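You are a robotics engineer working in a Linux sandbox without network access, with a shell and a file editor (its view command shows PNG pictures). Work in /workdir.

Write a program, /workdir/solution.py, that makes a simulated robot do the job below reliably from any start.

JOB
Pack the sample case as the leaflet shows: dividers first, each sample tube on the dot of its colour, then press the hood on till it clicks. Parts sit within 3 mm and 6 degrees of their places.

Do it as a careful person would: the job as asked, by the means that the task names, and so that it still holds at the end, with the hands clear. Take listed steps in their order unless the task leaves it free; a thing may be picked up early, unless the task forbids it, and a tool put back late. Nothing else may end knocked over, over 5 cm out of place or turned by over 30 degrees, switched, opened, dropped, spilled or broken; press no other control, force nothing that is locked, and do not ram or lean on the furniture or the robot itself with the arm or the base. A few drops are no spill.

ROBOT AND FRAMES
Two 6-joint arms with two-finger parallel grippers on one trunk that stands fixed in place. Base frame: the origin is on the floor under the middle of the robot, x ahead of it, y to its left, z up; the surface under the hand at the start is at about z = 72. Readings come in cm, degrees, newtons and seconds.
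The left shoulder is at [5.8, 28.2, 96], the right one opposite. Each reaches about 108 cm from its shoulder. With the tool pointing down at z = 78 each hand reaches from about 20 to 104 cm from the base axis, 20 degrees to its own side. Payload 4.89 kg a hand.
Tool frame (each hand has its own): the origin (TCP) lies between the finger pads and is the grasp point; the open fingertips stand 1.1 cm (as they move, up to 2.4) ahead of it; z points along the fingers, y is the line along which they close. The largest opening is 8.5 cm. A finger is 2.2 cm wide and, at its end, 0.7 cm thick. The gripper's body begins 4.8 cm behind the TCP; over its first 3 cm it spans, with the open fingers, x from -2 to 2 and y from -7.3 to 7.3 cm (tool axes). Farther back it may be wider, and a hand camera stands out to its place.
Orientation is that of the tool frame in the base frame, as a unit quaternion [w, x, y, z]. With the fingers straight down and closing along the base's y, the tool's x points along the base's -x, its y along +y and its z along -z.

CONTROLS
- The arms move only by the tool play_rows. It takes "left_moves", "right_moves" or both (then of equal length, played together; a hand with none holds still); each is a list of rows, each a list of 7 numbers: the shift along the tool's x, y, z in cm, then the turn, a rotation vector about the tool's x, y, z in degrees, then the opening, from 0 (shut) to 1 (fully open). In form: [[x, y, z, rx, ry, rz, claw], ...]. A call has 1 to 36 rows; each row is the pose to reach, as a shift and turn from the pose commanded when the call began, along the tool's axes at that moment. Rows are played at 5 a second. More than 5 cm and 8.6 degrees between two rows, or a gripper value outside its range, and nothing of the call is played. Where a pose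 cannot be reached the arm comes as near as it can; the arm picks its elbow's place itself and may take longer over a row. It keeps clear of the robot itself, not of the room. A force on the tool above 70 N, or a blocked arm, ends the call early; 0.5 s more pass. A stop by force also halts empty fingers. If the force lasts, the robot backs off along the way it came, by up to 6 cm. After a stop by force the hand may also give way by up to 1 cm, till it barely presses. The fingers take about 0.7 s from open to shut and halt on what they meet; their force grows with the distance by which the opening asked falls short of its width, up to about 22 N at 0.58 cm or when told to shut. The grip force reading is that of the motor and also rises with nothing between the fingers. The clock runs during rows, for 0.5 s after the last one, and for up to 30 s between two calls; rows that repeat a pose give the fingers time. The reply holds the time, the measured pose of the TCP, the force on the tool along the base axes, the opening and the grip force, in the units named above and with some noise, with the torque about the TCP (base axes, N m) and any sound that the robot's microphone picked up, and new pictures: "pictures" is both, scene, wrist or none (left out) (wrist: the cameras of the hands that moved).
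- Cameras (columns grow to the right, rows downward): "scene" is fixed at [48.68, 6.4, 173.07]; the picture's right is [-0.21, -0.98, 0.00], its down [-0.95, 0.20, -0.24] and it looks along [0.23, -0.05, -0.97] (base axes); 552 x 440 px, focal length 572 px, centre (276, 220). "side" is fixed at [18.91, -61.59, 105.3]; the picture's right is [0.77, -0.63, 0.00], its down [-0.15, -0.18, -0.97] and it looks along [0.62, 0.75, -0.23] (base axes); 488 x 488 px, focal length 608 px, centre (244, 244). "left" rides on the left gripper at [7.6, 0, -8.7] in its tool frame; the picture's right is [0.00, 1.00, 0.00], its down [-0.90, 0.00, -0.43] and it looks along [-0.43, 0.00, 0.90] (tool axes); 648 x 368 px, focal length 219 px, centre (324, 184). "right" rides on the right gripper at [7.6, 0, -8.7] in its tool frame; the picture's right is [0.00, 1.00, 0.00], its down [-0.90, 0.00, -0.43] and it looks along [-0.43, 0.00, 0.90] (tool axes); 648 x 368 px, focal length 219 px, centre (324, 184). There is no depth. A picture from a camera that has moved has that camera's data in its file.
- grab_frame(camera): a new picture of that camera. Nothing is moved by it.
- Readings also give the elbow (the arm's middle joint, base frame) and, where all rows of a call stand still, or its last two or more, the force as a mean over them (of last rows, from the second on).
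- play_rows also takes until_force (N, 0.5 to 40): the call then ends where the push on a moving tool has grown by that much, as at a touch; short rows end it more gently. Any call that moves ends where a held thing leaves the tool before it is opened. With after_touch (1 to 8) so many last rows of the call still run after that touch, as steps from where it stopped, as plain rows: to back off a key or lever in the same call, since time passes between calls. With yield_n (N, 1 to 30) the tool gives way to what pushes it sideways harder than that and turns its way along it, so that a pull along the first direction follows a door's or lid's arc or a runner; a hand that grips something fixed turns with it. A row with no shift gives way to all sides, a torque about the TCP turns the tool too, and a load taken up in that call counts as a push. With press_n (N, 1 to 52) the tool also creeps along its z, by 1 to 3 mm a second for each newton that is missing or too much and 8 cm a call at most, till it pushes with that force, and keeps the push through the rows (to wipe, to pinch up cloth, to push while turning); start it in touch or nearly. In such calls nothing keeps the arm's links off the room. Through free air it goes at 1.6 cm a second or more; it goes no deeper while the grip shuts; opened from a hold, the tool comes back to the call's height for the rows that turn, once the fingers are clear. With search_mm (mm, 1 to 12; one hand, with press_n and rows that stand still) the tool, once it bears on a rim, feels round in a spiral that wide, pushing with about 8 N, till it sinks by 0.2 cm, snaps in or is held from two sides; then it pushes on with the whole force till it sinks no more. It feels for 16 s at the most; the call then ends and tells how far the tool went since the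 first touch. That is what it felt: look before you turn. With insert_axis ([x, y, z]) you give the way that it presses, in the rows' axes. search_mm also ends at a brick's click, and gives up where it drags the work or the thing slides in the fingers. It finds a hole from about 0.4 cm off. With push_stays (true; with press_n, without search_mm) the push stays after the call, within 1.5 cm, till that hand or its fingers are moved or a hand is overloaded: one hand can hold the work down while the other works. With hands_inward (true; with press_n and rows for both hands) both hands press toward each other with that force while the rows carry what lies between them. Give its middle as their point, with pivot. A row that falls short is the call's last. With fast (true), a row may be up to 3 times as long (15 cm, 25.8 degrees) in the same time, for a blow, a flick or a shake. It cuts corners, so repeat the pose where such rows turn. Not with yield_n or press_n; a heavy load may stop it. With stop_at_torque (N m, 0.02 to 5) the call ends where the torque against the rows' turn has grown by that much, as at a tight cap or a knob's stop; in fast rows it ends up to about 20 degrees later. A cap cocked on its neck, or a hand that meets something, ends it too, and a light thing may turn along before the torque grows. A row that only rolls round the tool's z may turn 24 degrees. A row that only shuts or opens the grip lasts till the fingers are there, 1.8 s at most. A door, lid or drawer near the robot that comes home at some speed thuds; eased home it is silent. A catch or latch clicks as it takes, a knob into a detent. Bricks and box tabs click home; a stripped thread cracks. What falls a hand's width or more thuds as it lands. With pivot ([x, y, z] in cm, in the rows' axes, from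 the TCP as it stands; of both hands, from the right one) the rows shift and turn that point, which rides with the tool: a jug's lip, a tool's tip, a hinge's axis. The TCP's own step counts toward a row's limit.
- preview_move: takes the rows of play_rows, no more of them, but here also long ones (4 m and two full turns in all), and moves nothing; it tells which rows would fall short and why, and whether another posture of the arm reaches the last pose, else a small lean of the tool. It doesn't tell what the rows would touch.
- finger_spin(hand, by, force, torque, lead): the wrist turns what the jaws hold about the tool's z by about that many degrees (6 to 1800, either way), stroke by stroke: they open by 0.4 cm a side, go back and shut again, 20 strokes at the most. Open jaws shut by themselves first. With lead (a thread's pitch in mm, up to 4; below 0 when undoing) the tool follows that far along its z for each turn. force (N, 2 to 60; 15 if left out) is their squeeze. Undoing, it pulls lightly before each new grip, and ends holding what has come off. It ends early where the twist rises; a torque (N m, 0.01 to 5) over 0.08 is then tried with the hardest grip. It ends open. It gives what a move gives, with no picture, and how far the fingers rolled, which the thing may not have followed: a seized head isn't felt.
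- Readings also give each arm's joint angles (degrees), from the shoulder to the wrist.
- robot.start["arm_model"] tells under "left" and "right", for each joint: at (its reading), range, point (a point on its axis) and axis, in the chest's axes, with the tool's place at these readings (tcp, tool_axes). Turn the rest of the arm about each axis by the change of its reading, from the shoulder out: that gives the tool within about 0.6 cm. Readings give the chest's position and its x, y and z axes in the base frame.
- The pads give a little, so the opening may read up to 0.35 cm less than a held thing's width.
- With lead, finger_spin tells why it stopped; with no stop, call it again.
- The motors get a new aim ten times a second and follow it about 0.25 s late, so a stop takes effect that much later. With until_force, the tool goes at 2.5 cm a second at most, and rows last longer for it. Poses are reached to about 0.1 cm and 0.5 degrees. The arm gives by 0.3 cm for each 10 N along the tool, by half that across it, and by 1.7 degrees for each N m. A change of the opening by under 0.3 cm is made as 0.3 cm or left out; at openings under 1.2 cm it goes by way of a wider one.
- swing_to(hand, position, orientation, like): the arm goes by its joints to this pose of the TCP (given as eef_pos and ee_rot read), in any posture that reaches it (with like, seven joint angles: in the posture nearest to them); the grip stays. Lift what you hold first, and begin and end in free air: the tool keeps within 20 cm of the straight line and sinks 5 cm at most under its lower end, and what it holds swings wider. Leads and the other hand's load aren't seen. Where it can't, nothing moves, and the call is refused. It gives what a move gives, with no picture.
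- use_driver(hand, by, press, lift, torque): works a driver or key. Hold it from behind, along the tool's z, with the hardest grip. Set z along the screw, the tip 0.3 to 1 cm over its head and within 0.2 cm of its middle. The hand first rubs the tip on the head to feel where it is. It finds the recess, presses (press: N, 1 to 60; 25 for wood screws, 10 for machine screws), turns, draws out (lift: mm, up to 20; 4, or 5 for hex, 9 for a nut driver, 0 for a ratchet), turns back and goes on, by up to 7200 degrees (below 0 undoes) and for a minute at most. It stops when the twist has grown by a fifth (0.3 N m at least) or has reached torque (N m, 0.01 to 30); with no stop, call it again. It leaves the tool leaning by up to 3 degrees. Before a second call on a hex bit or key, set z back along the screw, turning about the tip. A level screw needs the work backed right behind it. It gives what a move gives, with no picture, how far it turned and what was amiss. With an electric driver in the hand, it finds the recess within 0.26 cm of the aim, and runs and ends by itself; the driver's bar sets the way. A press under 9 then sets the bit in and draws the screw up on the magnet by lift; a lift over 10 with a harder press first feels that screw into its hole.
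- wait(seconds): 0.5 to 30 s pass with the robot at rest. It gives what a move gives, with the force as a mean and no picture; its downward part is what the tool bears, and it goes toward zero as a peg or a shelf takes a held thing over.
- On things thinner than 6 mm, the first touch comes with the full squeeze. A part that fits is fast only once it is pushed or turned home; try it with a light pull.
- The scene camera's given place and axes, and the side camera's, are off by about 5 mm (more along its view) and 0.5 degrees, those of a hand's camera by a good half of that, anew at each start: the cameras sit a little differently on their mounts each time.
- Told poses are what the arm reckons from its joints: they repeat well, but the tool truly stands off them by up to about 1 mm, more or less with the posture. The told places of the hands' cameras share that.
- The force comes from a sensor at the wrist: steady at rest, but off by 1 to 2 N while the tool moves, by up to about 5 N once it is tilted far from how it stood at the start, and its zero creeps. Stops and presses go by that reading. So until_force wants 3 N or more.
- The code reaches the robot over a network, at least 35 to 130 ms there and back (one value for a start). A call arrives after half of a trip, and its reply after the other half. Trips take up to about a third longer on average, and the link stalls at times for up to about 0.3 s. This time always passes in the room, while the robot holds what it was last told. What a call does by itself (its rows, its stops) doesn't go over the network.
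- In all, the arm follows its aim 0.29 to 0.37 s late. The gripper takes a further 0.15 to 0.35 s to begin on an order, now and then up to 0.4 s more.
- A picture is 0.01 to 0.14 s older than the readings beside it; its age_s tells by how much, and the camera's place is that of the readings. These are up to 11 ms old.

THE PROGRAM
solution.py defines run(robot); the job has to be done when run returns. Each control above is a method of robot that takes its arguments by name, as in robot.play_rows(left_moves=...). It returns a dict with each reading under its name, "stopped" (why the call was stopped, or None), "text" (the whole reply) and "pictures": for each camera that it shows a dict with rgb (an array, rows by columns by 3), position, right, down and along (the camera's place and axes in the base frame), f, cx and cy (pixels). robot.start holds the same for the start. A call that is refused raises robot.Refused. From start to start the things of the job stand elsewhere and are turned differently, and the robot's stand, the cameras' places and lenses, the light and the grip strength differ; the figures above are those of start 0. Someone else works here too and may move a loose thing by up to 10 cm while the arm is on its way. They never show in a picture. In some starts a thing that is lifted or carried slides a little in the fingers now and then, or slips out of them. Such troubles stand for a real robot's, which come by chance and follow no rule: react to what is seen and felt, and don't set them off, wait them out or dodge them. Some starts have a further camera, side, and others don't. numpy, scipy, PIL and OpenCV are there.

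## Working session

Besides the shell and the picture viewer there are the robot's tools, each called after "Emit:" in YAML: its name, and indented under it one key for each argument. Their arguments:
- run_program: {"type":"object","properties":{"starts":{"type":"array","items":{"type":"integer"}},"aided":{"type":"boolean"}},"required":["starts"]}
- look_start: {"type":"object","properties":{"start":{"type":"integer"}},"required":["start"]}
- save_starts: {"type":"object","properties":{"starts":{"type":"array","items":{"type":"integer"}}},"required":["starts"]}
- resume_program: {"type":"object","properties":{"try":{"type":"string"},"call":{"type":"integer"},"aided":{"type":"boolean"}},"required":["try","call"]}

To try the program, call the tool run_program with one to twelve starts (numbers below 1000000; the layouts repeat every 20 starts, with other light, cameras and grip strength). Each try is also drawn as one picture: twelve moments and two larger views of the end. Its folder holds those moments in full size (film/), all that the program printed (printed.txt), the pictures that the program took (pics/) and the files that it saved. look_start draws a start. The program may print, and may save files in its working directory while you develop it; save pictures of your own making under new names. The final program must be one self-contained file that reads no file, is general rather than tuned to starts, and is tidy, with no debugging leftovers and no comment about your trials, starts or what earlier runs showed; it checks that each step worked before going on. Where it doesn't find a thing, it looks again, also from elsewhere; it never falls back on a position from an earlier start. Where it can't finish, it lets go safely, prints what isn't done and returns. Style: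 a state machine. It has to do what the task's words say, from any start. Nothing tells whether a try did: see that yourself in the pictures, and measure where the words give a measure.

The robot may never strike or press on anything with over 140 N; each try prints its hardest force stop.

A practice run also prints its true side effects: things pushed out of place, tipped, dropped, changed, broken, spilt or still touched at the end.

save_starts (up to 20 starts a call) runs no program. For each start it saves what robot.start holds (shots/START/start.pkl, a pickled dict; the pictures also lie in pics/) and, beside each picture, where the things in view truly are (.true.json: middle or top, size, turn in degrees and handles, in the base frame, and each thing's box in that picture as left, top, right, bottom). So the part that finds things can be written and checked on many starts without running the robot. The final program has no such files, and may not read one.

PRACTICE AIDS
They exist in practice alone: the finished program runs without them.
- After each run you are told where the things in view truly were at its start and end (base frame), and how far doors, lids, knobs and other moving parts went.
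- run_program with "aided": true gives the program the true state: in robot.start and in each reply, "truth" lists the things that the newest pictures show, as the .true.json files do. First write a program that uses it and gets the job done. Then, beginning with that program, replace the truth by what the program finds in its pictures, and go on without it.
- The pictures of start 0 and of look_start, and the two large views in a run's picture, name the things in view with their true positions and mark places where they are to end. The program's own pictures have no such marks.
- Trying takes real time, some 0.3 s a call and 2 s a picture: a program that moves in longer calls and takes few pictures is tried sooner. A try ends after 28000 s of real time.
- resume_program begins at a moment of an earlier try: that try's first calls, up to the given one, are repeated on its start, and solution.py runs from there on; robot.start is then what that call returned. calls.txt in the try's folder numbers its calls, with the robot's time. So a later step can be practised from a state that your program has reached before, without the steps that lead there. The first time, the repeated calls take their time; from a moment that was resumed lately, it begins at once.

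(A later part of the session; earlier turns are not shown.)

```bash
cd /workdir && cat src/p0_head.py src/p1_shapes.py
```

```text
"""Pack the sample case: dividers, each tube on the dot of its colour, then the hood.

The things are found with the two hand cameras by fitting their shapes to the pictures.
A state machine takes them in the leaflet's order and checks each one before it goes on.
Lengths are in cm, angles in degrees, forces in N; a pose is a 4 x 4 matrix.
"""
import itertools
from enum import Enum, auto
from functools import cached_property
from typing import NamedTuple

import cv2
import numpy as np
from numpy.linalg import inv, norm
from scipy.ndimage import gaussian_filter1d
from scipy.spatial.transform import Rotation

TABLE = 72.0
UP = np.array([0.0, 0.0, 1.0])


# ---------------------------------------------------------------- poses

def move(x=0.0, y=0.0, z=0.0):
    pose = np.eye(4)
    pose[:3, 3] = x, y, z
    return pose


def turn(axis, degrees):
    pose = np.eye(4)
    pose[:3, :3] = Rotation.from_euler(axis, degrees, degrees=True).as_matrix()
    return pose


def flat(x, y, yaw, z=TABLE):
    return move(x, y, z) @ turn('z', yaw)


def step(values):
    """The pose of a shift and a rotation vector (six values), or the poses of many."""
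    values = np.asarray(values, float)
    pose = np.tile(np.eye(4), values.shape[:-1] + (1, 1))
    pose[..., :3, :3] = Rotation.from_rotvec(values[..., 3:], degrees=True).as_matrix()
    pose[..., :3, 3] = values[..., :3]
    return pose


def between(first, second):
    """The shift and rotation vector that lead from one pose to another, in the first one's axes."""
    change = inv(first) @ second
    return np.r_[change[:3, 3], Rotation.from_matrix(change[:3, :3]).as_rotvec(degrees=True)]


def apply(pose, points):
    return np.asarray(points, float) @ pose[:3, :3].T + pose[:3, 3]


def place(pose):
    return pose[:3, 3]


def placed(pose, point):
    """The same orientation at another place."""
    return move(*(np.asarray(point) - place(pose))) @ pose


def nearest(poses, pose):
    """Of several poses, the one that is turned least against a given one."""
    return max(poses, key=lambda other: (other[:3, :3] * pose[:3, :3]).sum())


def bearing(vector):
    return np.degrees(np.arctan2(vector[1], vector[0]))


def tilt(pose):
    return np.degrees(np.arccos(np.clip(pose[2, 2], -1, 1)))


def wrap(angle, period=360):
    return (angle + period / 2) % period - period / 2


def unit(vectors):
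    return vectors / (norm(vectors, axis=-1, keepdims=True) + 1e-12)


def grid(*axes):
    return np.array(list(itertools.product(*axes)), float)


def circle(count):
    angles = np.arange(count) * 2 * np.pi / count
    return np.c_[np.cos(angles), np.sin(angles), np.zeros(count)]


# ---------------------------------------------------------------- shapes

CORNERS = grid((-1, 1), (-1, 1), (-1, 1))


class Block:
    """A box, for what hides things and for what the hands must stay clear of."""

    def __init__(self, pose, half):
        self.pose, self.half = pose, np.asarray(half, float)

    @classmethod
    def spanning(cls, xs, ys, zs):
        ends = np.sort([xs, ys, zs], axis=1)
        return cls(move(*ends.mean(1)), np.diff(ends)[:, 0] / 2)

    def at(self, pose):
        return Block(pose @ self.pose, self.half)

    def corners(self):
        return apply(self.pose, CORNERS * self.half)

    def core(self):
        """Some points well inside."""
        return apply(self.pose, grid(*[(-0.7, 0, 0.7)] * 3) * np.maximum(self.half - 0.3, 0))

    def contains(self, points):
        return (abs(apply(inv(self.pose), points)) < self.half + 0.07).all(1)

    def hides(self, points, eye):
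        back = inv(self.pose)
        start = apply(back, points)
        way = unit(apply(back, eye) - start) + 1e-9
        sides = np.stack([(-self.half - start) / way, (self.half - start) / way])
        enter, leave = sides.min(0).max(1), sides.max(0).min(1)
        return leave > np.maximum(enter, 0) + 0.12

    def gap(self, other):
        """The room between two boxes along the best separating axis; below 0 they overlap."""
        mine, theirs = self.pose[:3, :3].T, other.pose[:3, :3].T
        across = np.cross(mine[:, None], theirs[None]).reshape(9, 3)
        axes = np.vstack([mine, theirs, unit(across[norm(across, axis=1) > 0.05])])
        reach = abs(axes @ mine.T) @ self.half + abs(axes @ theirs.T) @ other.half
        return (abs(axes @ (place(other.pose) - place(self.pose))) - reach).max()


class Shape:
    """A thing's edges, its painted spots and its bulk, in its own frame (origin at its foot).

    An edge point has the normals of the two faces that meet there, and a sign: 1 where the
    first face looks lighter than what lies beyond the edge, 0 where that isn't known.
    A spot with a negative weight lies beside the thing and should not have the paint.
    """

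    def __init__(self):
        self.edges = np.zeros((0, 10))
        self.spots = []
        self.blocks = []
        self.flanks = []
        self.opaque = True

    def edges_from(self, eye):
        """The edges, with the outlines that the round parts have from that point."""
        edges = [self.edges]
        distance = np.hypot(*eye[:2])
        for radius, low, high in self.flanks:
            if distance > 2.5 * radius:
                for s in (-1, 1):
                    side = turn('z', bearing(eye) + s * np.degrees(np.arccos(radius / distance)))[:3, 0]
                    face = unit(np.cross(UP, side)) * -s
                    edges += [[*(radius * side + z * UP), *face, *side, 0] for z in np.arange(low, high, 0.25)]
        return np.vstack(edges)

    def edge(self, points, face, side, sign=0):
        columns = np.broadcast_arrays(np.atleast_2d(points), face, side)
        self.edges = np.vstack([self.edges, np.c_[(*columns, np.full(len(columns[0]), sign))]])

    def line(self, first, last, face, side, sign=0, spacing=0.4):
        count = max(3, int(norm(np.subtract(last, first)) / spacing))
        self.edge(np.linspace(first, last, count), face, side, sign)

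    def frame(self, x, y, z, face=1, side=1, sign=0, trim=0.3):
        """A level rectangle; face -1 is an underside, side -1 an opening."""
        for s in (-1, 1):
            self.line((trim - x, s * y, z), (x - trim, s * y, z), face * UP, (0, s * side, 0), sign)
            self.line((s * x, trim - y, z), (s * x, y - trim, z), face * UP, (s * side, 0, 0), sign)

    def ring(self, centre, radius, count, face=1):
        self.edge(circle(count) * radius + centre, face * UP, circle(count))

    def paint(self, name, points, weight):
        self.spots.append((name, np.atleast_2d(points).astype(float), weight))

    def box(self, xs, ys, zs):
        self.blocks.append(Block.spanning(xs, ys, zs))

    def barrel(self, radius, zs):
        for angle in range(0, 180, 45):
            piece = Block.spanning((-0.93 * radius, 0.93 * radius), (-0.38 * radius, 0.38 * radius), zs)
            self.blocks.append(piece.at(turn('z', angle)))

    def include(self, other, pose, weight=1.0):
        """Take in the paint and the bulk of a thing that sits in this one."""
        self.spots += [(name, apply(pose, points), weight * w) for name, points, w in other.spots if w > 0]
        self.blocks += [block.at(pose) for block in other.blocks]


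PITCH = 4.2
FLOOR = 0.5
RIM = 3.1
LEDGE = 1.6
DOTS = {colour: ((i % 4 - 1.5) * PITCH, (0.5 - i // 4) * PITCH) for i, colour in enumerate(
    ('black', 'red', 'yellow', 'blue', 'white', 'green', 'orange', 'purple'))}
LONG, SHORT, THICK, HIGH, NOTCH = 8.2, 4.0, 0.15, 2.5, 0.2
CROSSINGS = (-PITCH, 0, PITCH)
RACK_TOP = 1.2
RACK_SLOTS = (4.5, 1.5, -1.5, -4.5)
TUBE_RADIUS, KNOB_RADIUS, CAP_FOOT, CAP_TOP, KNOB_TOP = 1.79, 0.8, 4.52, 5.16, 6.55
HOOD_HALF, HOOD_TOP, HANDLE_HALF, HANDLE_TOP = (9.0, 4.8), 6.4, (3.5, 0.6), 8.2


def case_shape(covered=()):
    """The empty case, without the dots of the colours that are covered."""
    shape = Shape()
    shape.frame(8.64, 4.44, RIM, sign=1)
    shape.frame(8.26, 4.06, RIM, side=-1, sign=1)
    shape.frame(9.05, 4.85, LEDGE, sign=1)
    for s in (-1, 1):
        shape.box((-8.64, 8.64), (s * 4.06, s * 4.44), (0, RIM))
        shape.box((s * 8.26, s * 8.64), (-4.44, 4.44), (0, RIM))
    for s in (-1, 1):
        shape.box((-9.05, 9.05), (s * 4.44, s * 4.85), (0, LEDGE))
        shape.box((s * 8.64, s * 9.05), (-4.44, 4.44), (0, LEDGE))
    shape.box((-8.26, 8.26), (-4.06, 4.06), (0, FLOOR))
    for colour, (x, y) in DOTS.items():
        if colour not in covered:
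            shape.ring((x, y, FLOOR + 0.03), 1.385, 24)
            shape.paint('soot' if colour == 'black' else colour, circle(4) * 0.75 + (x, y, FLOOR), 1)
    shape.paint('mat', grid((-7, -2.5, 2.5, 7), (-4.1, 0, 4.1), [2.5]), -2)
    shape.paint('mat', np.vstack([grid((-7, 0, 7), (-5.8, 5.8), [1.5]), grid((-10, 10), (-3, 3), [1.5])]), 1)
    return shape


def divider_shape(half):
    """A divider that stands in a slot, so that only its top can be relied on."""
    shape = Shape()
    ends = [-half, *(x + s * NOTCH for x in CROSSINGS for s in (-1, 1) if half == LONG), half]
    for first, last in zip(ends[::2], ends[1::2]):
        for s in (-1, 1):
            shape.line((first + 0.2, s * THICK, HIGH), (last - 0.2, s * THICK, HIGH), UP, (0, s, 0), 1, 0.3)
        for x, s in ((first, -1), (last, 1)):
            shape.edge(grid([x], np.linspace(-0.05, 0.05, 4), [HIGH]), UP, (s, 0, 0), 1)
    shape.box((-half, half), (-THICK, THICK), (0, HIGH))
    shape.paint('white', grid(np.linspace(0.3 - half, half - 0.3, 8), [0], [HIGH - 0.05]), 1)
    shape.paint('white', grid((-half - 0.4, half + 0.4), [0], [HIGH]), -0.3)
    return shape


def plate_shape(half):
    """A divider that is free all round. The long one is notched at its top, a short one at its foot."""
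    shape = Shape()
    shape.edges = divider_shape(half).edges * ([1] * 9 + [0])
    notches, zs = (CROSSINGS, (1.45, 2.3)) if half == LONG else ([0], (0.2, 1.05))
    for s in (-1, 1):
        face, y = (0, s, 0), s * THICK
        shape.line((0.2 - half, y, 0), (half - 0.2, y, 0), face, -UP, 0, 0.3)
        for end in (-1, 1):
            shape.line((end * half, y, 0.2), (end * half, y, HIGH - 0.2), face, (end, 0, 0), 0, 0.15)
            for x in notches:
                shape.line((x - end * NOTCH, y, zs[0]), (x - end * NOTCH, y, zs[1]), face, (end, 0, 0), 0, 0.15)
    shape.box((-half, half), (-THICK, THICK), (0, HIGH))
    along = np.linspace(0.4 - half, half - 0.4, 6)
    shape.paint('white', grid(along, [0], (0.4, HIGH / 2, HIGH - 0.4)), 2)
    shape.paint('white', np.vstack([grid(along, [0], (-0.6, HIGH + 0.6)),
                                    grid((-half - 0.6, half + 0.6), [0], (0.5, 1.0, 1.5, 2.0))]), -1)
    return shape


def rack_shape():
    shape = Shape()
    shape.frame(8.8, 5.5, RACK_TOP)
    shape.box((-8.8, 8.8), (-5.5, 5.5), (0, RACK_TOP))
    shape.paint('wood', grid((-8.2, -6, 6, 8.2), (-4.9, -3, 0, 3), [RACK_TOP]), 3)
    shape.paint('wood', np.vstack([grid((-7, 0, 7), (-6.3, 6.3), [RACK_TOP]),
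                                   grid((-9.6, 9.6), (-4, 0, 4), [RACK_TOP])]), -2)
    return shape


def tube_shape(colour, upright):
    shape = Shape()
    shape.ring(0 * UP, TUBE_RADIUS, 24, face=-1)
    shape.ring(CAP_FOOT * UP, TUBE_RADIUS, 36, face=-1)
    shape.ring(CAP_TOP * UP, TUBE_RADIUS, 36)
    shape.ring(KNOB_TOP * UP, KNOB_RADIUS, 20)
    shape.flanks = [(TUBE_RADIUS, 0.4, CAP_TOP - 0.1), (KNOB_RADIUS, CAP_TOP + 0.2, KNOB_TOP - 0.15)]
    shape.barrel(TUBE_RADIUS, (0, CAP_TOP))
    shape.barrel(KNOB_RADIUS, (CAP_TOP, KNOB_TOP))
    if upright:
        shape.paint(colour, np.vstack([circle(10) * 1.45 + (0, 0, 4.85), circle(4) * 0.45 + (0, 0, 6.1)]), 1)
        shape.paint(colour, circle(12) * 2.4 + (0, 0, 5.0), -0.7)
    else:
        upper, beads = circle(18)[6:13], grid([0], (-0.9, 0, 0.9), (0.8, 2.0, 3.2))
        shape.paint(colour, np.vstack([upper * 1.7 + (0, 0, 4.9), upper[1::2] * 0.6 + (0, 0, 5.7),
                                       upper[1::2] * 0.6 + (0, 0, 6.25)]), 1)
        shape.paint(colour, beads, 0.3)
        shape.paint('mat', beads, -0.5)
        shape.paint(colour, np.vstack([grid([0], (-2.5, 2.5), (1, 3, 4.85)), grid([0], (-1.5, 1.5), (6.2, 6.7)),
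                                       grid([0], (-0.5, 0.5), (-1.3, 7.5))]), -0.9)
    return shape


def hood_shape():
    """The hood; its edges are rounded, so its outline lies a little within its bulk."""
    shape = Shape()
    (x, y), (u, v) = HOOD_HALF, HANDLE_HALF
    shape.frame(x - 0.06, y - 0.05, HOOD_TOP - 0.3, trim=0.6)
    shape.frame(u - 0.05, v - 0.03, HANDLE_TOP - 0.2, trim=0.25)
    shape.opaque = False
    shape.box((-x, x), (-y, y), (0, HOOD_TOP))
    shape.box((-u, u), (-v, v), (HOOD_TOP, HANDLE_TOP))
    shape.paint('haze', grid((-8.3, -6, -2, 2, 6, 8.3), (-4.1, -2, 2, 4.1), [HOOD_TOP]), 1)
    shape.paint('haze', np.vstack([grid((-7, -2.5, 2.5, 7), (-5.7, 5.7), [HOOD_TOP]),
                                   grid((-9.9, 9.9), (-3, 0, 3), [HOOD_TOP])]), -0.7)
    return shape


def fingertip(gap):
    """How far the fingertips stand ahead of the TCP: the fingers swing on links."""
    return np.sqrt(5.715 ** 2 - (gap / 2 - 0.48) ** 2) - 3.29


def finger_blocks(gap):
    """The fingers with their links, and the palm, in the tool frame."""
    tip, y = fingertip(gap), gap / 2
    blocks = [Block.spanning((-2, 2), (-4.3, 4.3), (-8, -4.8))]
    for s in (-1, 1):
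        blocks += [Block.spanning((-1.1, 1.1), (s * y, s * (y + 0.75)), (tip - 3.8, tip)),
                   Block.spanning((-0.9, 0.9), (s * y, s * (y + 1.45)), (tip - 4.0, tip - 0.55)),
                   Block.spanning((-1.5, 1.5), (s * y, s * (y + 2.3)), (tip - 5.8, tip - 4.0)),
                   Block.spanning((-1.5, 1.5), (s * y, s * (y + 3.2)), (-8, tip - 5.0))]
    return blocks


WRIST = [Block.spanning((-4.2, 4.2), (-4.2, 4.2), (-18, -8)),
         Block.spanning((-6, 6), (-6, 6), (-30, -18)),
         Block.spanning((3, 10), (-2, 2), (-13, -7))]
```

```bash
cd /workdir && cat src/p2_vision.py
```

```text
# ---------------------------------------------------------------- pictures

# Hue, range of saturation, tolerance and range of lightness, all against the green mat.
PAINTS = {
    'red': (-24, 0.6, 1.8, 0.05, -3, 3),
    'orange': (-57, 0.62, 1.8, 0.04, -3, 3),
    'yellow': (-81, 0.62, 1.8, 0.04, -3, 3),
    'green': (-172, 0.43, 1.0, 0.04, -3, 3),
    'blue': (117, 0.58, 1.4, 0.03, -3, 3),
    'purple': (51, 0.36, 0.9, 0.04, -3, 3),
    'black': (124, 0.2, 0.42, 0.03, -3, -0.05),
    'soot': (114, 0.03, 0.2, 0.06, -3, -0.3),
    'white': (-50, 0.0, 0.08, 0.06, 0.1, 3),
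    'grey': (118, 0.03, 0.1, 0.045, -0.9, 0.4),
    'haze': (150, 0.06, 0.11, 0.035, 0.05, 1.0),
    'wood': (-60, 0.27, 0.55, 0.04, -1, 3),
    'mat': (180, 0.2, 0.26, 0.025, -3, 3),
}
MAT_GREEN = 0.22
FAINT = 0.06
RANDOM = np.random.default_rng(0)


class View:
    """A hand camera's picture. `mount` is the camera's error of place, filled in by calibration."""

    def __init__(self, picture, mount, blocks=()):
        self.picture, self.rgb = picture, picture['rgb']
        self.told = move(*picture['position'])
        self.told[:3, :3] = np.transpose([picture['right'], picture['down'], picture['along']])
        self.focus = picture['f']
        self.centre = np.array([picture['cx'], picture['cy']]) - 0.5
        self.mount, self.blocks = mount, blocks
        self.maps = {}

    def without(self, blocks):
        """The same picture with some things blotted out."""
        return View(self.picture, self.mount, [*self.blocks, *(Block(block.pose, block.half + 0.15) for block in blocks)])

    def camera(self):
        return self.told @ step(self.mount)

    def project(self, points, camera=None):
        local = apply(inv(self.camera() if camera is None else camera), points)
        return local[..., :2] / np.maximum(local[..., 2:], 0.5) * self.focus + self.centre

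    def lookup(self, layer, pixels):
        u = np.clip(pixels[..., 0] + 0.5, 0, layer.shape[1] - 1).astype(np.intp)
        v = np.clip(pixels[..., 1] + 0.5, 0, layer.shape[0] - 1).astype(np.intp)
        return layer[v, u]

    @cached_property
    def clear(self):
        """Where the picture isn't blotted out, as by the grippers."""
        mask = np.zeros(self.rgb.shape[:2], np.uint8)
        mask[3:-3, 3:-3] = 1
        for block in self.blocks:
            if apply(inv(self.camera()), block.corners())[:, 2].max() > 0.5:
                corners = np.clip(self.project(block.corners()), -1e4, 1e4).round().astype(np.int32)
                cv2.fillConvexPoly(mask, cv2.convexHull(corners), 0)
        return mask > 0

    @cached_property
    def tones(self):
        """Lightness and two colour differences, balanced on the mat."""
        r, g, b = cv2.split(np.log(cv2.GaussianBlur(self.rgb.astype(np.float32), (0, 0), 0.7) + 10))
        tones = np.dstack([(r + g + b) / 3, r - g, b - (r + g) / 2])
        sample = tones[::3, ::3][self.clear[::3, ::3]]
        counts, reds, blues = np.histogram2d(*sample[:, 1:].T, bins=(30, 40), range=((-0.8, -0.1), (-0.45, 0.5)))
        i, j = np.unravel_index(cv2.GaussianBlur(counts, (0, 0), 1.5).argmax(), counts.shape)
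        mat = np.array([0, reds[i], blues[j]])
        for _ in range(2):
            mat = np.median(sample[np.argsort(norm(sample[:, 1:] - mat[1:], axis=1))[:len(sample) // 5]], axis=0)
        return tones - (mat + (0, MAT_GREEN, 0)).astype(np.float32)

    def paint(self, name):
        """How well each pixel matches a paint, from 0 to 1. A streak is white and thin."""
        if name == 'streak':
            return cv2.morphologyEx(self.paint('white'), cv2.MORPH_TOPHAT, np.ones((7, 7)))
        if name not in self.maps:
            hue, weak, strong, tolerance, dark, light = PAINTS[name]
            cos, sin = float(np.cos(np.radians(hue))), float(np.sin(np.radians(hue)))
            level, a, b = cv2.split(self.tones)
            along, across = a * cos + b * sin, b * cos - a * sin
            nearest = np.clip(along, weak, strong)
            off = ((along - nearest) ** 2 + across ** 2) / (tolerance + 0.11 * nearest) ** 2
            off += ((level - np.clip(level, dark, light)) / 0.15) ** 2
            self.maps[name] = np.where(self.clear, np.exp(-off / 2), 0)
        return self.maps[name]

    @cached_property
    def channels(self):
        """Red, green, blue and their least, which tells white and grey from colours."""
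        return np.dstack([self.rgb, self.rgb.min(2)]).astype(np.float32)

    @cached_property
    def slopes(self):
        smooth = np.log(cv2.GaussianBlur(self.channels, (0, 0), 1.1) + 20)
        return np.stack(np.gradient(smooth, axis=(1, 0)), axis=-1)

    def outline(self, shape, pose, others=()):
        """The edge points in sight: the points, their pixels, their outward normals and signs."""
        eye = apply(inv(pose), place(self.camera()))
        points, face, side, sign = np.split(shape.edges_from(eye), [3, 6, 9], axis=1)
        sight = unit(eye - points)
        front, flank = (face * sight).sum(1), (side * sight).sum(1)
        pixels = self.project(apply(pose, points))
        along = self.project(apply(pose, points + 0.05 * np.cross(face, side))) - pixels
        normals = unit(along[:, ::-1] * (1, -1))
        outward = self.project(apply(pose, points + 0.05 * side)) - pixels
        normals *= np.sign((normals * outward).sum(1))[:, None]
        seen = (np.maximum(front, flank) > 0.03) & (norm(along, axis=1) > 0.06)
        for offset in (-1.5, 1.5):
            seen &= self.lookup(self.clear, pixels + offset * normals)
        for block in shape.blocks * shape.opaque + [block.at(inv(pose)) for block in others]:
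            seen[seen] = ~block.hides(points[seen], eye)
        return points[seen], pixels[seen], normals[seen], (sign[:, 0] * (front > 0.2))[seen]

    def trace(self, pixels, normals, signs, reach):
        """Look across each edge point for the step in the picture: how far off, and how strong."""
        offsets = np.arange(-reach - 2, reach + 2.01, 0.25)
        profile = 0
        for aside in (-0.8, 0, 0.8):
            start = pixels + aside * normals[:, ::-1] * (1, -1)
            at = (start[:, None] + offsets[:, None] * normals[:, None]).astype(np.float32)
            profile = profile + cv2.remap(self.channels, at, None, cv2.INTER_CUBIC) / 3
        slope = 4 * gaussian_filter1d(profile, 2.4, axis=1, order=1)
        strength = np.where(signs[:, None] > 0, -slope[..., 3], norm(slope[..., :3], axis=2) / 1.7)
        strength /= profile[..., :3].mean((1, 2))[:, None] + 30
        before, here, after = strength[:, 7:-9], strength[:, 8:-8], strength[:, 9:-7]
        peaks = np.where((here >= before) & (here > after), here, 0)
        pick = np.arange(len(pixels)), (peaks * np.exp(-(offsets[8:-8] / reach) ** 2)).argmax(1)
        fine = 0.5 * (before - after)[pick] / np.minimum((before - 2 * here + after)[pick], -1e-9)
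        return offsets[8:-8][pick[1]] + 0.25 * np.clip(fine, -1, 1), peaks[pick]


def paint_match(shape, poses, views):
    """How well the shape's spots match the pictures at each of the poses; 1 is a full match."""
    points = np.vstack([points for _, points, _ in shape.spots])
    points = np.c_[points, np.ones(len(points))].T.astype(np.float32)
    parts = np.cumsum([0] + [len(points) for _, points, _ in shape.spots])
    weights = np.concatenate([np.full(len(points), weight / len(points)) for _, points, weight in shape.spots])
    on, beside = np.maximum(weights, 0), np.maximum(-weights, 0)
    scores = []
    for batch in np.array_split(poses, 1 + len(poses) // 4000):
        score, seen = 0, 0
        for view in views:
            local = (inv(view.camera())[:3] @ batch).astype(np.float32) @ points
            pixels = local[:, :2] * (view.focus / np.maximum(local[:, 2:], 0.5))
            pixels = pixels.transpose(0, 2, 1) + view.centre.astype(np.float32)
            for (name, _, weight), first, last in zip(shape.spots, parts, parts[1:]):
                score = score + weight * view.lookup(view.paint(name), pixels[:, first:last]).mean(1)
            clear = view.lookup(view.clear, pixels)
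            share = clear @ on / on.sum()
            score, seen = score - 0.3 * share * (~clear @ beside), seen + share
        scores.append(score / on.sum() / (0.8 * np.maximum(seen, 1) + 0.2 * len(views)))
    return np.concatenate(scores)


def edge_match(outlines, poses, views):
    score, count = 0, 20
    for view, (points, _, normals, signs) in zip(views, outlines):
        spots = points @ poses[:, :3, :3].transpose(0, 2, 1) + poses[:, None, :3, 3]
        slopes = view.lookup(view.slopes, view.project(spots))
        slope = slopes[..., 0] * normals[:, :1] + slopes[..., 1] * normals[:, 1:]
        strength = np.where(signs > 0, -slope[..., 3], norm(slope[..., :3], axis=2) / 1.7)
        score = score + (strength / (abs(strength) + 0.05)).sum(1)
        count += len(points)
    return score / count


def climb(shape, pose, views, spread, others=(), rounds=(1, 0.7, 0.45, 0.25, 0.15)):
    """Improve a rough pose by trying many around it."""
    for shrink in rounds:
        outlines = [view.outline(shape, pose, others) for view in views]
        outlines = [[values[::2] for values in outline] for outline in outlines]
        tries = RANDOM.normal(size=(220, 6)) * spread * shrink
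        tries[0] = 0
        poses = pose @ step(tries)
        scores = paint_match(shape, poses, views) + 1.5 * edge_match(outlines, poses, views)
        pose = pose @ step(tries[np.argsort(-scores)[:4]].mean(0))
    return pose


def edge_marks(shape, pose, views, reach, others=()):
    """For each view, the shape's points, where their edges lie in the picture, and weighted normals."""
    marks = []
    for view in views:
        points, pixels, normals, signs = view.outline(shape, pose, others)
        if len(points):
            offset, strength = view.trace(pixels, normals, signs, reach)
            weight = np.sqrt(np.clip((strength - 0.012) / 0.06, 0, 1))
            marks.append((view, points, pixels + offset[:, None] * normals, normals * weight[:, None]))
    return marks


def agreement(shape, pose, views, others=()):
    """The share of the shape's edges that the pictures bear out, each picture given a little slack."""
    agree, count = 0, 0
    slack = grid(*[np.linspace(-1.2, 1.2, 7)] * 2)
    for view in views:
        points, pixels, normals, signs = view.outline(shape, pose, others)
        if len(points):
            offset, strength = view.trace(pixels, normals, signs, 2.5)
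            agree += ((abs(offset - slack @ normals.T) < 0.8) & (strength > 0.015)).sum(1).max()
            count += len(points)
    return agree / max(count, 30)


def notching(points, along, views, others):
    """How plainly some points differ from what lies to both sides of them; middling where they can't be seen."""
    total, count = 3 * FAINT, 3
    for view in views:
        pixels = view.project(points + np.reshape((-0.6, -0.2, -0.1, 0, 0.1, 0.2, 0.6), (-1, 1, 1)) * along)
        seen = view.lookup(view.clear, pixels).all(0) & (norm(pixels[0] - pixels[-1], axis=1) > 4)
        for block in others:
            seen[seen] = ~block.hides(points[seen], place(view.camera()))
        if seen.any():
            left, *middles, right = cv2.remap(view.tones, pixels[:, seen].astype(np.float32), None, cv2.INTER_LINEAR)
            contrast = norm(middles - (left + right) / 2, axis=2) - norm(left - right, axis=1) / 2
            total, count = total + np.clip(contrast, 0, 0.3).sum(1).max(), count + seen.sum()
    return total / count


def misfit(marks, pose, cameras):
    """How many pixels each of the shape's points lies beside its edge in the picture."""
    return np.concatenate([((view.project(apply(pose, points), camera) - pixels) * normals).sum(1)
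                           for (view, points, pixels, normals), camera in zip(marks, cameras)] + [[]])


def solve(errors_at, values, softness, pull, rounds=4):
    """Least squares that discounts errors beyond `softness` and pulls the values toward zero."""
    units = np.eye(len(values))
    for _ in range(rounds):
        errors = errors_at(values)
        slopes = np.array([errors_at(values + 1e-3 * axis) - errors for axis in units]) / 1e-3
        weighted = slopes / (1 + (errors / softness) ** 2)
        values = values - np.linalg.solve(weighted @ slopes.T + pull * units, weighted @ errors + pull * values)
    return values


def fit(shape, pose, views, spread, others=()):
    """Lay the shape's edges on those in the pictures; `spread` tells how freely it may shift and turn."""
    scale = np.diag(spread)[np.flatnonzero(spread)]
    values = np.zeros(len(scale))
    for reach, softness in ((3, 1.5), (2, 0.6), (1.5, 0.4)):
        marks = edge_marks(shape, pose @ step(values @ scale), views, reach, others)
        cameras = [view.camera() for view, *_ in marks]
        values = solve(lambda v: misfit(marks, pose @ step(v @ scale), cameras), values, softness, 1.0)
    return pose @ step(values @ scale)


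class Sighting:
    """A pose of a thing, with how well its edges and its paint agree with the pictures."""

    def __init__(self, shape, pose, views, spread, others=()):
        self.shape, self.pose = shape, fit(shape, pose, views, spread, others)
        self.edges = agreement(shape, self.pose, views, others)
        self.paint = paint_match(shape, self.pose[None], views)[0]
        self.score = self.edges + self.paint


def search(shape, seeds, views, spread, others=(), count=3, sieves=None):
    """The sightings of a shape near the seed poses that best match the views (or the sieves), the best first."""
    if not len(seeds):
        return []
    scores = paint_match(shape, seeds, sieves or views)
    middle = np.mean([points.mean(0) for _, points, weight in shape.spots if weight > 0], axis=0)
    places = seeds[:, :3, :3] @ middle + seeds[:, :3, 3]
    least, found = 0.55 * scores.max(), []
    while len(found) < count and scores.max() >= max(least, 0.05):
        best = scores.argmax()
        pose = climb(shape, seeds[best], views, spread, others)
        found.append(Sighting(shape, pose, views, spread, others))
        alike = (seeds[:, :3, :3] * seeds[best, :3, :3]).sum((1, 2)) > 2.6
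        scores[(norm(places - places[best], axis=1) < 1.8) & alike] = -1
    return sorted(found, key=lambda sighting: -sighting.score)


def seeds_at(points, yaws):
    """Level poses at some points."""
    poses = np.repeat(np.array([turn('z', yaw) for yaw in yaws], np.float32), len(points), axis=0)
    poses[:, :3, 3] = np.tile(points, (len(yaws), 1))
    return poses


def seeds_around(centre, radius, spacing, yaws):
    """Level poses on the table, on a grid around a point."""
    ticks = np.arange(-(radius // spacing), radius // spacing + 1) * spacing
    spots = np.stack(np.meshgrid(ticks, ticks, 0), axis=-1).reshape(-1, 3)
    return seeds_at(spots[norm(spots, axis=1) <= radius] + (*centre[:2], TABLE), yaws)


def painted_points(paint, views, centre, radius, count=900):
    """The points over the table, around a centre, that have a paint in all the pictures."""
    spots = seeds_around(centre, radius, 0.5, [0])[:, :3, 3]
    points = np.vstack([spots + height * UP for height in np.arange(0.15, 12, 0.6)])
    match, seen = 0, 0
    for view in views:
        pixels = view.project(points)
        match = match + view.lookup(cv2.GaussianBlur(view.paint(paint), (0, 0), 1.5), pixels)
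        seen = seen + view.lookup(view.clear, pixels)
    scores = match / np.maximum(seen + 0.3, 2.3)
    best = np.argsort(-scores)[:count]
    return points[best[scores[best] >= 0.55 * scores.max()]]


def calibrate(shape, poses, views):
    """Find a camera's error of place from pictures of one thing, given its seeming pose in each.

    Gives the thing's true pose and the share of its edges that agree in the worst picture.
    """
    mount = views[0].mount
    scale = np.array([0.5, 0.5, 0.5, 0.6, 0.6, 0.6])
    start = flat(*place(poses[0])[:2], bearing(poses[0][:, 0]))
    values = np.r_[mount / scale, np.zeros(4)]

    def thing(v):
        return start @ step([v[6], v[7], 0.1 * v[8], 0, 0, 3 * v[9]])

    for softness in (2.0, 0.4, 0.25):
        marks = [mark for pose, view in zip(poses, views) for mark in edge_marks(shape, pose, [view], 1.5)]
        values = solve(lambda v: misfit(marks, thing(v), [view.told @ step(v[:6] * scale) for view, *_ in marks]),
                       values, softness, 0.5, rounds=8)
        mount[:] = values[:6] * scale
        poses = [thing(values)] * len(views)
    return poses[0], min(agreement(shape, poses[0], [view]) for view in views)
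```

```bash
cd /workdir && cat src/p3_hands.py src/p4_parts.py
```

```text
# ---------------------------------------------------------------- hands

FULL_OPENING = 8.5
CLEAR_HEIGHT = TABLE + 9.5
DOWN = np.diag([-1.0, 1.0, -1.0, 1.0])
LENS = (7.6, 0.0, -8.7)


class Trouble(Exception):
    """A step did not work as it should."""


class Misfit(Trouble):
    """A part will not go in, however it is tried."""


def hand_blocks(tool, gap):
    return [block.at(tool) for block in finger_blocks(gap) + WRIST]


def lowest(blocks):
    return min(block.corners()[:, 2].min() for block in blocks)


def room(blocks, others):
    """The least gap between two sets of boxes, where they are near each other."""
    gaps = [one.gap(other) for one in blocks for other in others
            if norm(place(one.pose) - place(other.pose)) < norm(one.half) + norm(other.half) + 3]
    return min(gaps + [3.0])


def raised(pose, height):
    return move(z=height) @ pose


class Posture(NamedTuple):
    stretch: float    # from the shoulder to the end of the forearm
    bottom: float     # the height of that end's underside
    roll: float       # of the wrist
    aside: float      # how far the tool points out of the arm's plane


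class Rig:
    """The robot with its two hands and its latest readings."""

    def __init__(self, robot):
        self.robot, self.reply = robot, robot.start
        self.hands = [Hand(self, 'left', 1), Hand(self, 'right', -1)]
        self.hands[0].other, self.hands[1].other = self.hands[::-1]
        self.clicked = False

    def play(self, **arguments):
        try:
            self.reply = self.robot.play_rows(**arguments)
        except self.robot.Refused as refusal:
            raise Trouble(f'a move was refused: {refusal}') from refusal
        self.clicked |= any(sound in self.reply['text'] for sound in ('snap', 'click'))
        return self.reply


class Hand:
    def __init__(self, rig, name, side):
        self.rig, self.name, self.side = rig, name, side
        self.other = None
        self.mount = np.zeros(6)
        self.aim, self.opening = self.pose, min(self.gap, FULL_OPENING)
        self.home = flat(44, 50 * side, 0, TABLE + 28) @ DOWN
        self.base = np.add(rig.reply['chest position'], rig.reply['arm_model'][name]['point'][0])

    def read(self, key):
        return self.rig.reply[f'{self.name}_{key}']

    @property
    def pose(self):
        w, x, y, z = self.read('ee_rot')
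        pose = move(*self.read('eef_pos'))
        pose[:3, :3] = Rotation.from_quat([x, y, z, w]).as_matrix()
        return pose

    @property
    def gap(self):
        return max(self.read('finger_gap'), 0.0)

    def holds(self, width):
        return self.opening == 0 and 0.55 * width < self.gap < min(1.5 * width, width + 0.3)

    def posture(self, tool):
        """How the arm stands when the tool is at a pose."""
        wrist = apply(tool, (0, 0, -24.2)) - self.base
        radius = max(np.hypot(*wrist[:2]), 14.0)
        heading = np.radians(bearing(wrist)) + self.side * np.arcsin(13.4 / radius)
        ahead = np.array([np.cos(heading), np.sin(heading), 0])
        across = np.array([-ahead[1], ahead[0], 0])
        link = unit(np.cross(tool[:3, 2], across))
        joint = wrist - 10 * link
        roll = np.degrees(np.arctan2(link @ tool[:3, 1], -link @ tool[:3, 0]))
        return Posture(np.hypot(joint @ ahead, joint[2]), self.base[2] + joint[2] - 6.3, roll,
                       np.degrees(np.arcsin(across @ tool[:3, 2])))

    def effort(self, tool):
        """How awkward a pose is for this arm; infinite where it is out of reach or the forearm comes low."""
        stretch, bottom, roll, aside = self.posture(tool)
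        if not 24 < stretch < 80.3 or bottom < CLEAR_HEIGHT or abs(roll) > 160 or abs(aside) > 68:
            return np.inf
        return (max(stretch - 72, 0) / 6) ** 2 + (roll / 90) ** 2 + (max(-self.side * tool[1, 3], 0) / 20) ** 2

    def follow(self, poses, **options):
        """Move through some poses, a row each. Tells whether a touch ended the move."""
        rows = [[*between(self.aim, pose).tolist(), self.opening / FULL_OPENING] for pose in poses]
        stopped = self.rig.play(**{f'{self.name}_moves': rows}, **options)['stopped']
        error = between(poses[-1], self.pose)
        astray = norm(error[:3]) > 1.0 or norm(error[3:]) > 4
        if stopped or astray or 'press_n' in options:
            self.aim = self.pose
        elif np.any(np.abs(rows)[:, :6] > 1e-6):
            self.aim = poses[-1] @ step(0.3 * error)
        if stopped and 'held thing' in stopped:
            raise Trouble('it slipped out of the fingers')
        if stopped and 'blocked' in stopped or (stopped or astray) and not {'until_force', 'press_n'} & set(options):
            raise Trouble(f'the {self.name} hand did not get there: {stopped}')
        return bool(stopped or astray)

    def go(self, target=None, opening=None, pace=4.0, hold=0, **options):
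        """Move straight to a pose, `pace` cm a row, and stay there for `hold` rows."""
        self.opening = self.opening if opening is None else opening
        way = np.zeros(6) if target is None else between(self.aim, target)
        count = int(np.clip(np.ceil(max(norm(way[:3]) / pace, norm(way[3:]) / 8)), 1, 36 - hold))
        shares = np.minimum(np.arange(1, count + hold + 1) / count, 1)
        return self.follow(self.aim @ step(shares[:, None] * way), **options)

    def feel(self, target, force=4.0, pace=0.5, **options):
        """Move slowly to a pose; tells whether something was met on the way."""
        return self.go(target, pace=pace, until_force=force, **options)

    def jiggle(self, directions, width):
        """Bear down lightly and slide to and fro, so that a part that has caught on an edge drops in."""
        shifts = [share * width * way for way in directions for share in (0.5, 1, 1, 0, -1, -1, -0.5, 0)]
        self.follow([move(*shift) @ raised(self.aim, -0.1) for shift in shifts])

    def push(self, force):
        self.go(hold=7, press_n=force, insert_axis=(-self.aim[2, :3]).tolist())

    def grip(self, opening):
        self.go(opening=opening, hold=3)

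    def rise(self, load=(), pace=2.0):
        """Go straight up till the hand and its load are above everything on the table."""
        missing = CLEAR_HEIGHT - lowest(hand_blocks(self.aim, self.gap) + [block.at(self.aim) for block in load])
        if missing > 0.6:
            self.go(raised(self.aim, missing), pace=pace)

    def travel(self, target, opening=None, pace=4.0, **options):
        """Move through free air, turning the wrist the way that keeps it within its range."""
        first, last = self.posture(self.aim).roll, self.posture(target).roll
        if abs(last - first) > 90:
            start, end = self.aim @ turn('z', -first), target @ turn('z', -last)
            self.go(start @ step(between(start, end) / 2) @ turn('z', (first + last) / 2), opening, pace)
        self.go(target, opening, pace, **options)

    def park(self):
        if norm(between(self.aim, self.home)) > 2:
            self.rise()
            self.travel(self.home)

    def take_turn(self):
        """Have the other hand make room, and get clear of the table."""
        self.other.park()
        self.rise()

    def view(self, picture):
        return View(picture, self.mount, [block.at(self.pose) for block in finger_blocks(self.gap)]
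                    + hand_blocks(self.other.pose, self.other.gap))

    def look(self, target=None, opening=None, pace=4.0):
        """A picture from a pose, taken at rest."""
        if target is None:
            return self.view(self.rig.robot.grab_frame(camera=self.name)['pictures'][self.name])
        self.travel(target, opening, pace, hold=2, pictures='wrist')
        return self.view(self.rig.reply['pictures'][self.name])

    def viewpoint(self, point, distance, yaw=0.0, pitch=0.0, roll=0.0):
        """A pose within reach from which the camera sees a point clear of the fingers."""
        outward = flat(*point[:2], bearing(np.subtract(point, self.base)), point[2])
        stand = DOWN @ turn('yx', (pitch, roll)) @ move(0.22 * distance - LENS[0], 0, -distance - LENS[2])
        for leans, share in itertools.product((range(0, 26, 5), range(30, 56, 5), (-10, -20, -30)), (1, 0.6, 0.3, 0)):
            for lean in leans:
                tool = outward @ turn('y', -lean) @ turn('z', share * yaw - 10 * self.side) @ stand
                tool = raised(tool, max(CLEAR_HEIGHT - lowest(hand_blocks(tool, FULL_OPENING)), 0))
                stretch, _, twist, _ = self.posture(tool)
                if stretch < 78 and abs(twist) < 140 and self.side * tool[1, 3] > -32 and self.effort(tool) < np.inf:
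                    return tool
        raise Trouble(f'the {self.name} hand finds no place to look from')


# ---------------------------------------------------------------- parts

LEVEL = np.array([0.5, 0.5, 0, 0, 0, 4.0])
ON_EDGE = np.array([0.6, 0.25, 0.3, 0, 1.0, 3.0])
UNCALIBRATED = np.array([0.5, 0.5, 0.6, 0.7, 0.7, 4.0])


class Grip(NamedTuple):
    """A way to hold a part, in the part's frame."""
    pose: np.ndarray      # of the tool
    away: np.ndarray      # the direction that the hand comes from
    width: float          # between the pads
    opening: float        # to come with
    cost: float
    final: bool           # whether the part can go into the case like this

    @classmethod
    def at(cls, spot, lean, width, opening, cost=0.0, final=True):
        """Down the spot's z with the fingertips at its origin, closing along its y and leaning about that line."""
        slope = np.sin(np.radians(lean))
        tips = spot @ move(-1.2 * slope, 0, 1.1 * abs(slope)) @ DOWN @ turn('y', lean)
        pose = tips @ move(z=-fingertip(width))
        return cls(pose, spot[:3, 2] if abs(lean) < 40 else -pose[:3, 2], width, opening, cost, final)

    def tool(self, pose, distance=0.0):
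        """The tool's pose for a part at a pose, while it is still some way off."""
        return pose @ move(*distance * self.away) @ self.pose

    def slide(self):
        """How freely the part can shift and turn between the pads, in its own axes."""
        closing = abs(self.pose[:3, 1]) > 0.7
        return np.r_[np.where(closing, 0.06, 0.25), np.where(closing, 2.5, 0.7)]


class Part:
    """A thing to pack. `seat` is its place in the case's frame, `pose` where it was last seen.

    It has one shape for when it stands as it should, and one for when it is held or has fallen.
    """

    def __init__(self, name, seat, standing, loose):
        self.name, self.seat = name, seat
        self.shape, self.standing, self.loose = standing, standing, loose
        self.pose = None
        self.home = None     # where it stood when a hand first went for it
        self.packed = self.inspected = False
        self.misses = []     # where it seemed to be, but wasn't at a closer look
        self.fumbles = []    # the tool's poses at which it could not be taken

    def seats(self, case):
        """The poses in which the part is rightly in the case."""
        return [case @ self.seat @ turn('z', yaw) for yaw in self.twins]

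    def sits_in(self, case):
        error = between(nearest(self.seats(case), self.pose), self.pose)
        return norm(error[:3]) < 0.35 and norm(error[3:] * (1, 1, self.play[5] > 0)) < 5

    def middle(self, pose=None):
        return apply(self.pose if pose is None else pose, self.height / 2 * UP)

    def convinces(self, sighting, doubt=0.0):
        return sighting.edges > self.least[0] * (1 - doubt / 3) and sighting.paint > self.least[1] * (1 - doubt)

    def blocks(self):
        return [] if self.pose is None else [block.at(self.pose) for block in self.shape.blocks]

    def lookalikes(self, pose):
        """The poses that are easily taken for this one."""
        return [pose]


class Divider(Part):
    height, twins = HIGH, (0, 180)
    entry = hover = RIM - FLOOR
    slack, least = 0.25, (0.67, 0.2)
    play = np.array([0.3, 0.15, 0.25, 3, 3, 2])
    tumble = np.array([0.5, 0.4, 0.4, 12, 5, 5])
    paint, heart, stray = 'white', (0, 0, HIGH / 2), 13
    rests = [np.eye(4), move(0, HIGH / 2, THICK) @ turn('x', 90)]

    def __init__(self, name, half, seat):
        super().__init__(name, seat, divider_shape(half), plate_shape(half))
        self.half = half
        xs, edge, inward = (CROSSINGS, HIGH, -1) if half == LONG else ([0], 0, 1)
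        self.notches = np.vstack([grid(xs, (-THICK, THICK), edge + inward * np.linspace(0.3, 1.05, 4)),
                                  grid(xs, (-0.03, 0.03), [edge])])

    def attitudes(self):
        return [turn('xyz', angles) for angles in grid(range(-60, 91, 30), range(-24, 25, 12), range(0, 180, 9))]

    def turn_right_way(self, views, others):
        """Its outline is the same either way up; go by the side on which the notches show."""
        flipped = self.pose @ move(z=HIGH) @ turn('x', 180)
        this, that = (notching(apply(pose, self.notches), pose[:3, 0], views, others + self.blocks())
                      for pose in (self.pose, flipped))
        if that > this:
            self.shape, self.pose = self.loose, flipped

    def levelled(self):
        """Its pose when it is set upright with the lower end raised to the higher one."""
        ends = apply(self.pose, [(-self.half, 0, 0), (self.half, 0, 0)])
        return flat(*ends.mean(0)[:2], bearing(self.pose[:, 0]), ends[:, 2].max())

    def grips(self):
        """By its faces, beside where another one will cross it. One that has fallen, also by its edges or its ends."""
        offsets, aside = ((0, 6.2), (4.6, 6.8)) if self.half == LONG else ((2.05,), (1.4, 2.9))
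        grips = [Grip.at(move(x, 0, 1.0), lean, 2 * THICK, 1.8, 4.0 * (x > PITCH))
                 for x in offsets for lean in (0, -12, 12, -24, 24)]
        grips += [Grip.at(move(x, 0, z), 0, 2 * THICK, opening, 5.0)
                  for x in offsets for z, opening in ((1.6, 2.4), (2.0, 1.4))]
        face = move(0, -THICK, HIGH / 2) @ turn('x', -90)
        for yaw in (0, 180):
            grips += [Grip.at(move(s * x) @ face @ turn('z', yaw), lean, HIGH, opening, cost, False)
                      for x in aside for s in (-1, 1) for lean in (0, -25, 25) for opening, cost in ((3.4, 20), (3.0, 21.5))]
            grips += [Grip.at(move(x, 0, z) @ turn('y', 180) @ turn('z', yaw), lean, 2 * THICK, 1.8, cost, False)
                      for x in aside for lean in (-35, 35) for z, cost in ((1.5, 20), (0.7, 24))]
            if self.half == SHORT:
                grips += [Grip.at(face @ turn('z', yaw + 90), 0, 2 * SHORT, FULL_OPENING, 24, False)]
        return grips


class Tube(Part):
    height, twins = KNOB_TOP, range(0, 360, 15)
    entry, hover = RIM - FLOOR, KNOB_TOP
    slack, least = 0.4, (0.6, 0.3)
    play = np.array([0.4, 0.4, 0.2, 1.5, 1.5, 0])
    tumble = np.array([0.5, 0.5, 0.4, 7, 7, 0])
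    heart, stray = (0, 0, 5.3), 24
    rests = [move(-KNOB_TOP / 2, 0, TUBE_RADIUS) @ turn('y', 90)]

    def __init__(self, colour):
        super().__init__(f'{colour} tube', move(*DOTS[colour], FLOOR), tube_shape(colour, True), tube_shape(colour, False))
        self.paint = colour

    def attitudes(self):
        return [turn('yz', (slope, yaw)) for slope in range(0, 181, 15)
                for yaw in np.linspace(0, 360, 1 + int(24 * np.sin(np.radians(slope))), endpoint=False)]

    def lookalikes(self, pose):
        return [pose @ move(z=shift) for shift in (0, -0.6, 0.6)]

    def grips(self):
        """By its knob. One that lies, by its body, or slantwise by its knob where the body is hemmed in."""
        knob = move(z=CAP_TOP + 0.2)
        grips = [Grip.at(knob, lean, 2 * KNOB_RADIUS, 3.4, (lean / 30) ** 2) for lean in range(0, -33, -8)]
        grips += [Grip.at(knob, lean, 2 * KNOB_RADIUS, 3.0, 24) for lean in (-45, -55, -65)]
        return grips + [Grip.at(move(-0.7, 0, z) @ turn('y', 90) @ turn('z', yaw), lean, 2 * TUBE_RADIUS, opening, cost, False)
                        for z, opening, cost in ((2.3, 5.0, 20), (2.3, 4.3, 21), (1.4, 4.3, 22))
                        for yaw in (0, 180) for lean in (-35, 0, 35)]


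class Hood(Part):
    height, twins = HANDLE_TOP, (0, 180)
    entry, hover = RIM - LEDGE, FLOOR + KNOB_TOP - LEDGE
    slack, least = 0.55, (0.58, -9)
    play = np.array([0.5, 0.5, 0.1, 0.3, 0.3, 3])
    tumble = np.array([0.6, 0.6, 0.6, 6, 5, 5])
    paint, heart, stray = 'grey', (0, 0, 7.4), 20
    rests = []

    def __init__(self):
        super().__init__('hood', move(z=LEDGE), hood_shape(), hood_shape())

    def attitudes(self):
        return [turn('xyz', angles) for angles in grid(range(-36, 37, 12), range(-20, 21, 10), range(0, 180, 10))]

    def grips(self):
        """The handle is taken by its sides; by its ends only where the arm must lean that way to reach it."""
        spot = move(z=HOOD_TOP + 0.2)
        return ([Grip.at(spot, lean, 2 * HANDLE_HALF[1], 4.0) for lean in range(-30, 31, 10)]
                + [Grip.at(spot @ turn('z', 90), lean, 2 * HANDLE_HALF[0], 8.4, 5.0) for lean in range(-32, 1, 8)])


def packing_list():
    """The parts in the leaflet's order."""
    parts = [Divider('long divider', LONG, move(z=FLOOR))]
    parts += [Divider(f'{name} short divider', SHORT, flat(x, 0, 90, FLOOR))
              for name, x in zip(('first', 'second', 'third'), CROSSINGS)]
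    parts += [Tube(colour) for colour in ('black', 'red', 'yellow', 'blue', 'purple', 'orange', 'green', 'white')]
    return parts + [Hood()]
```

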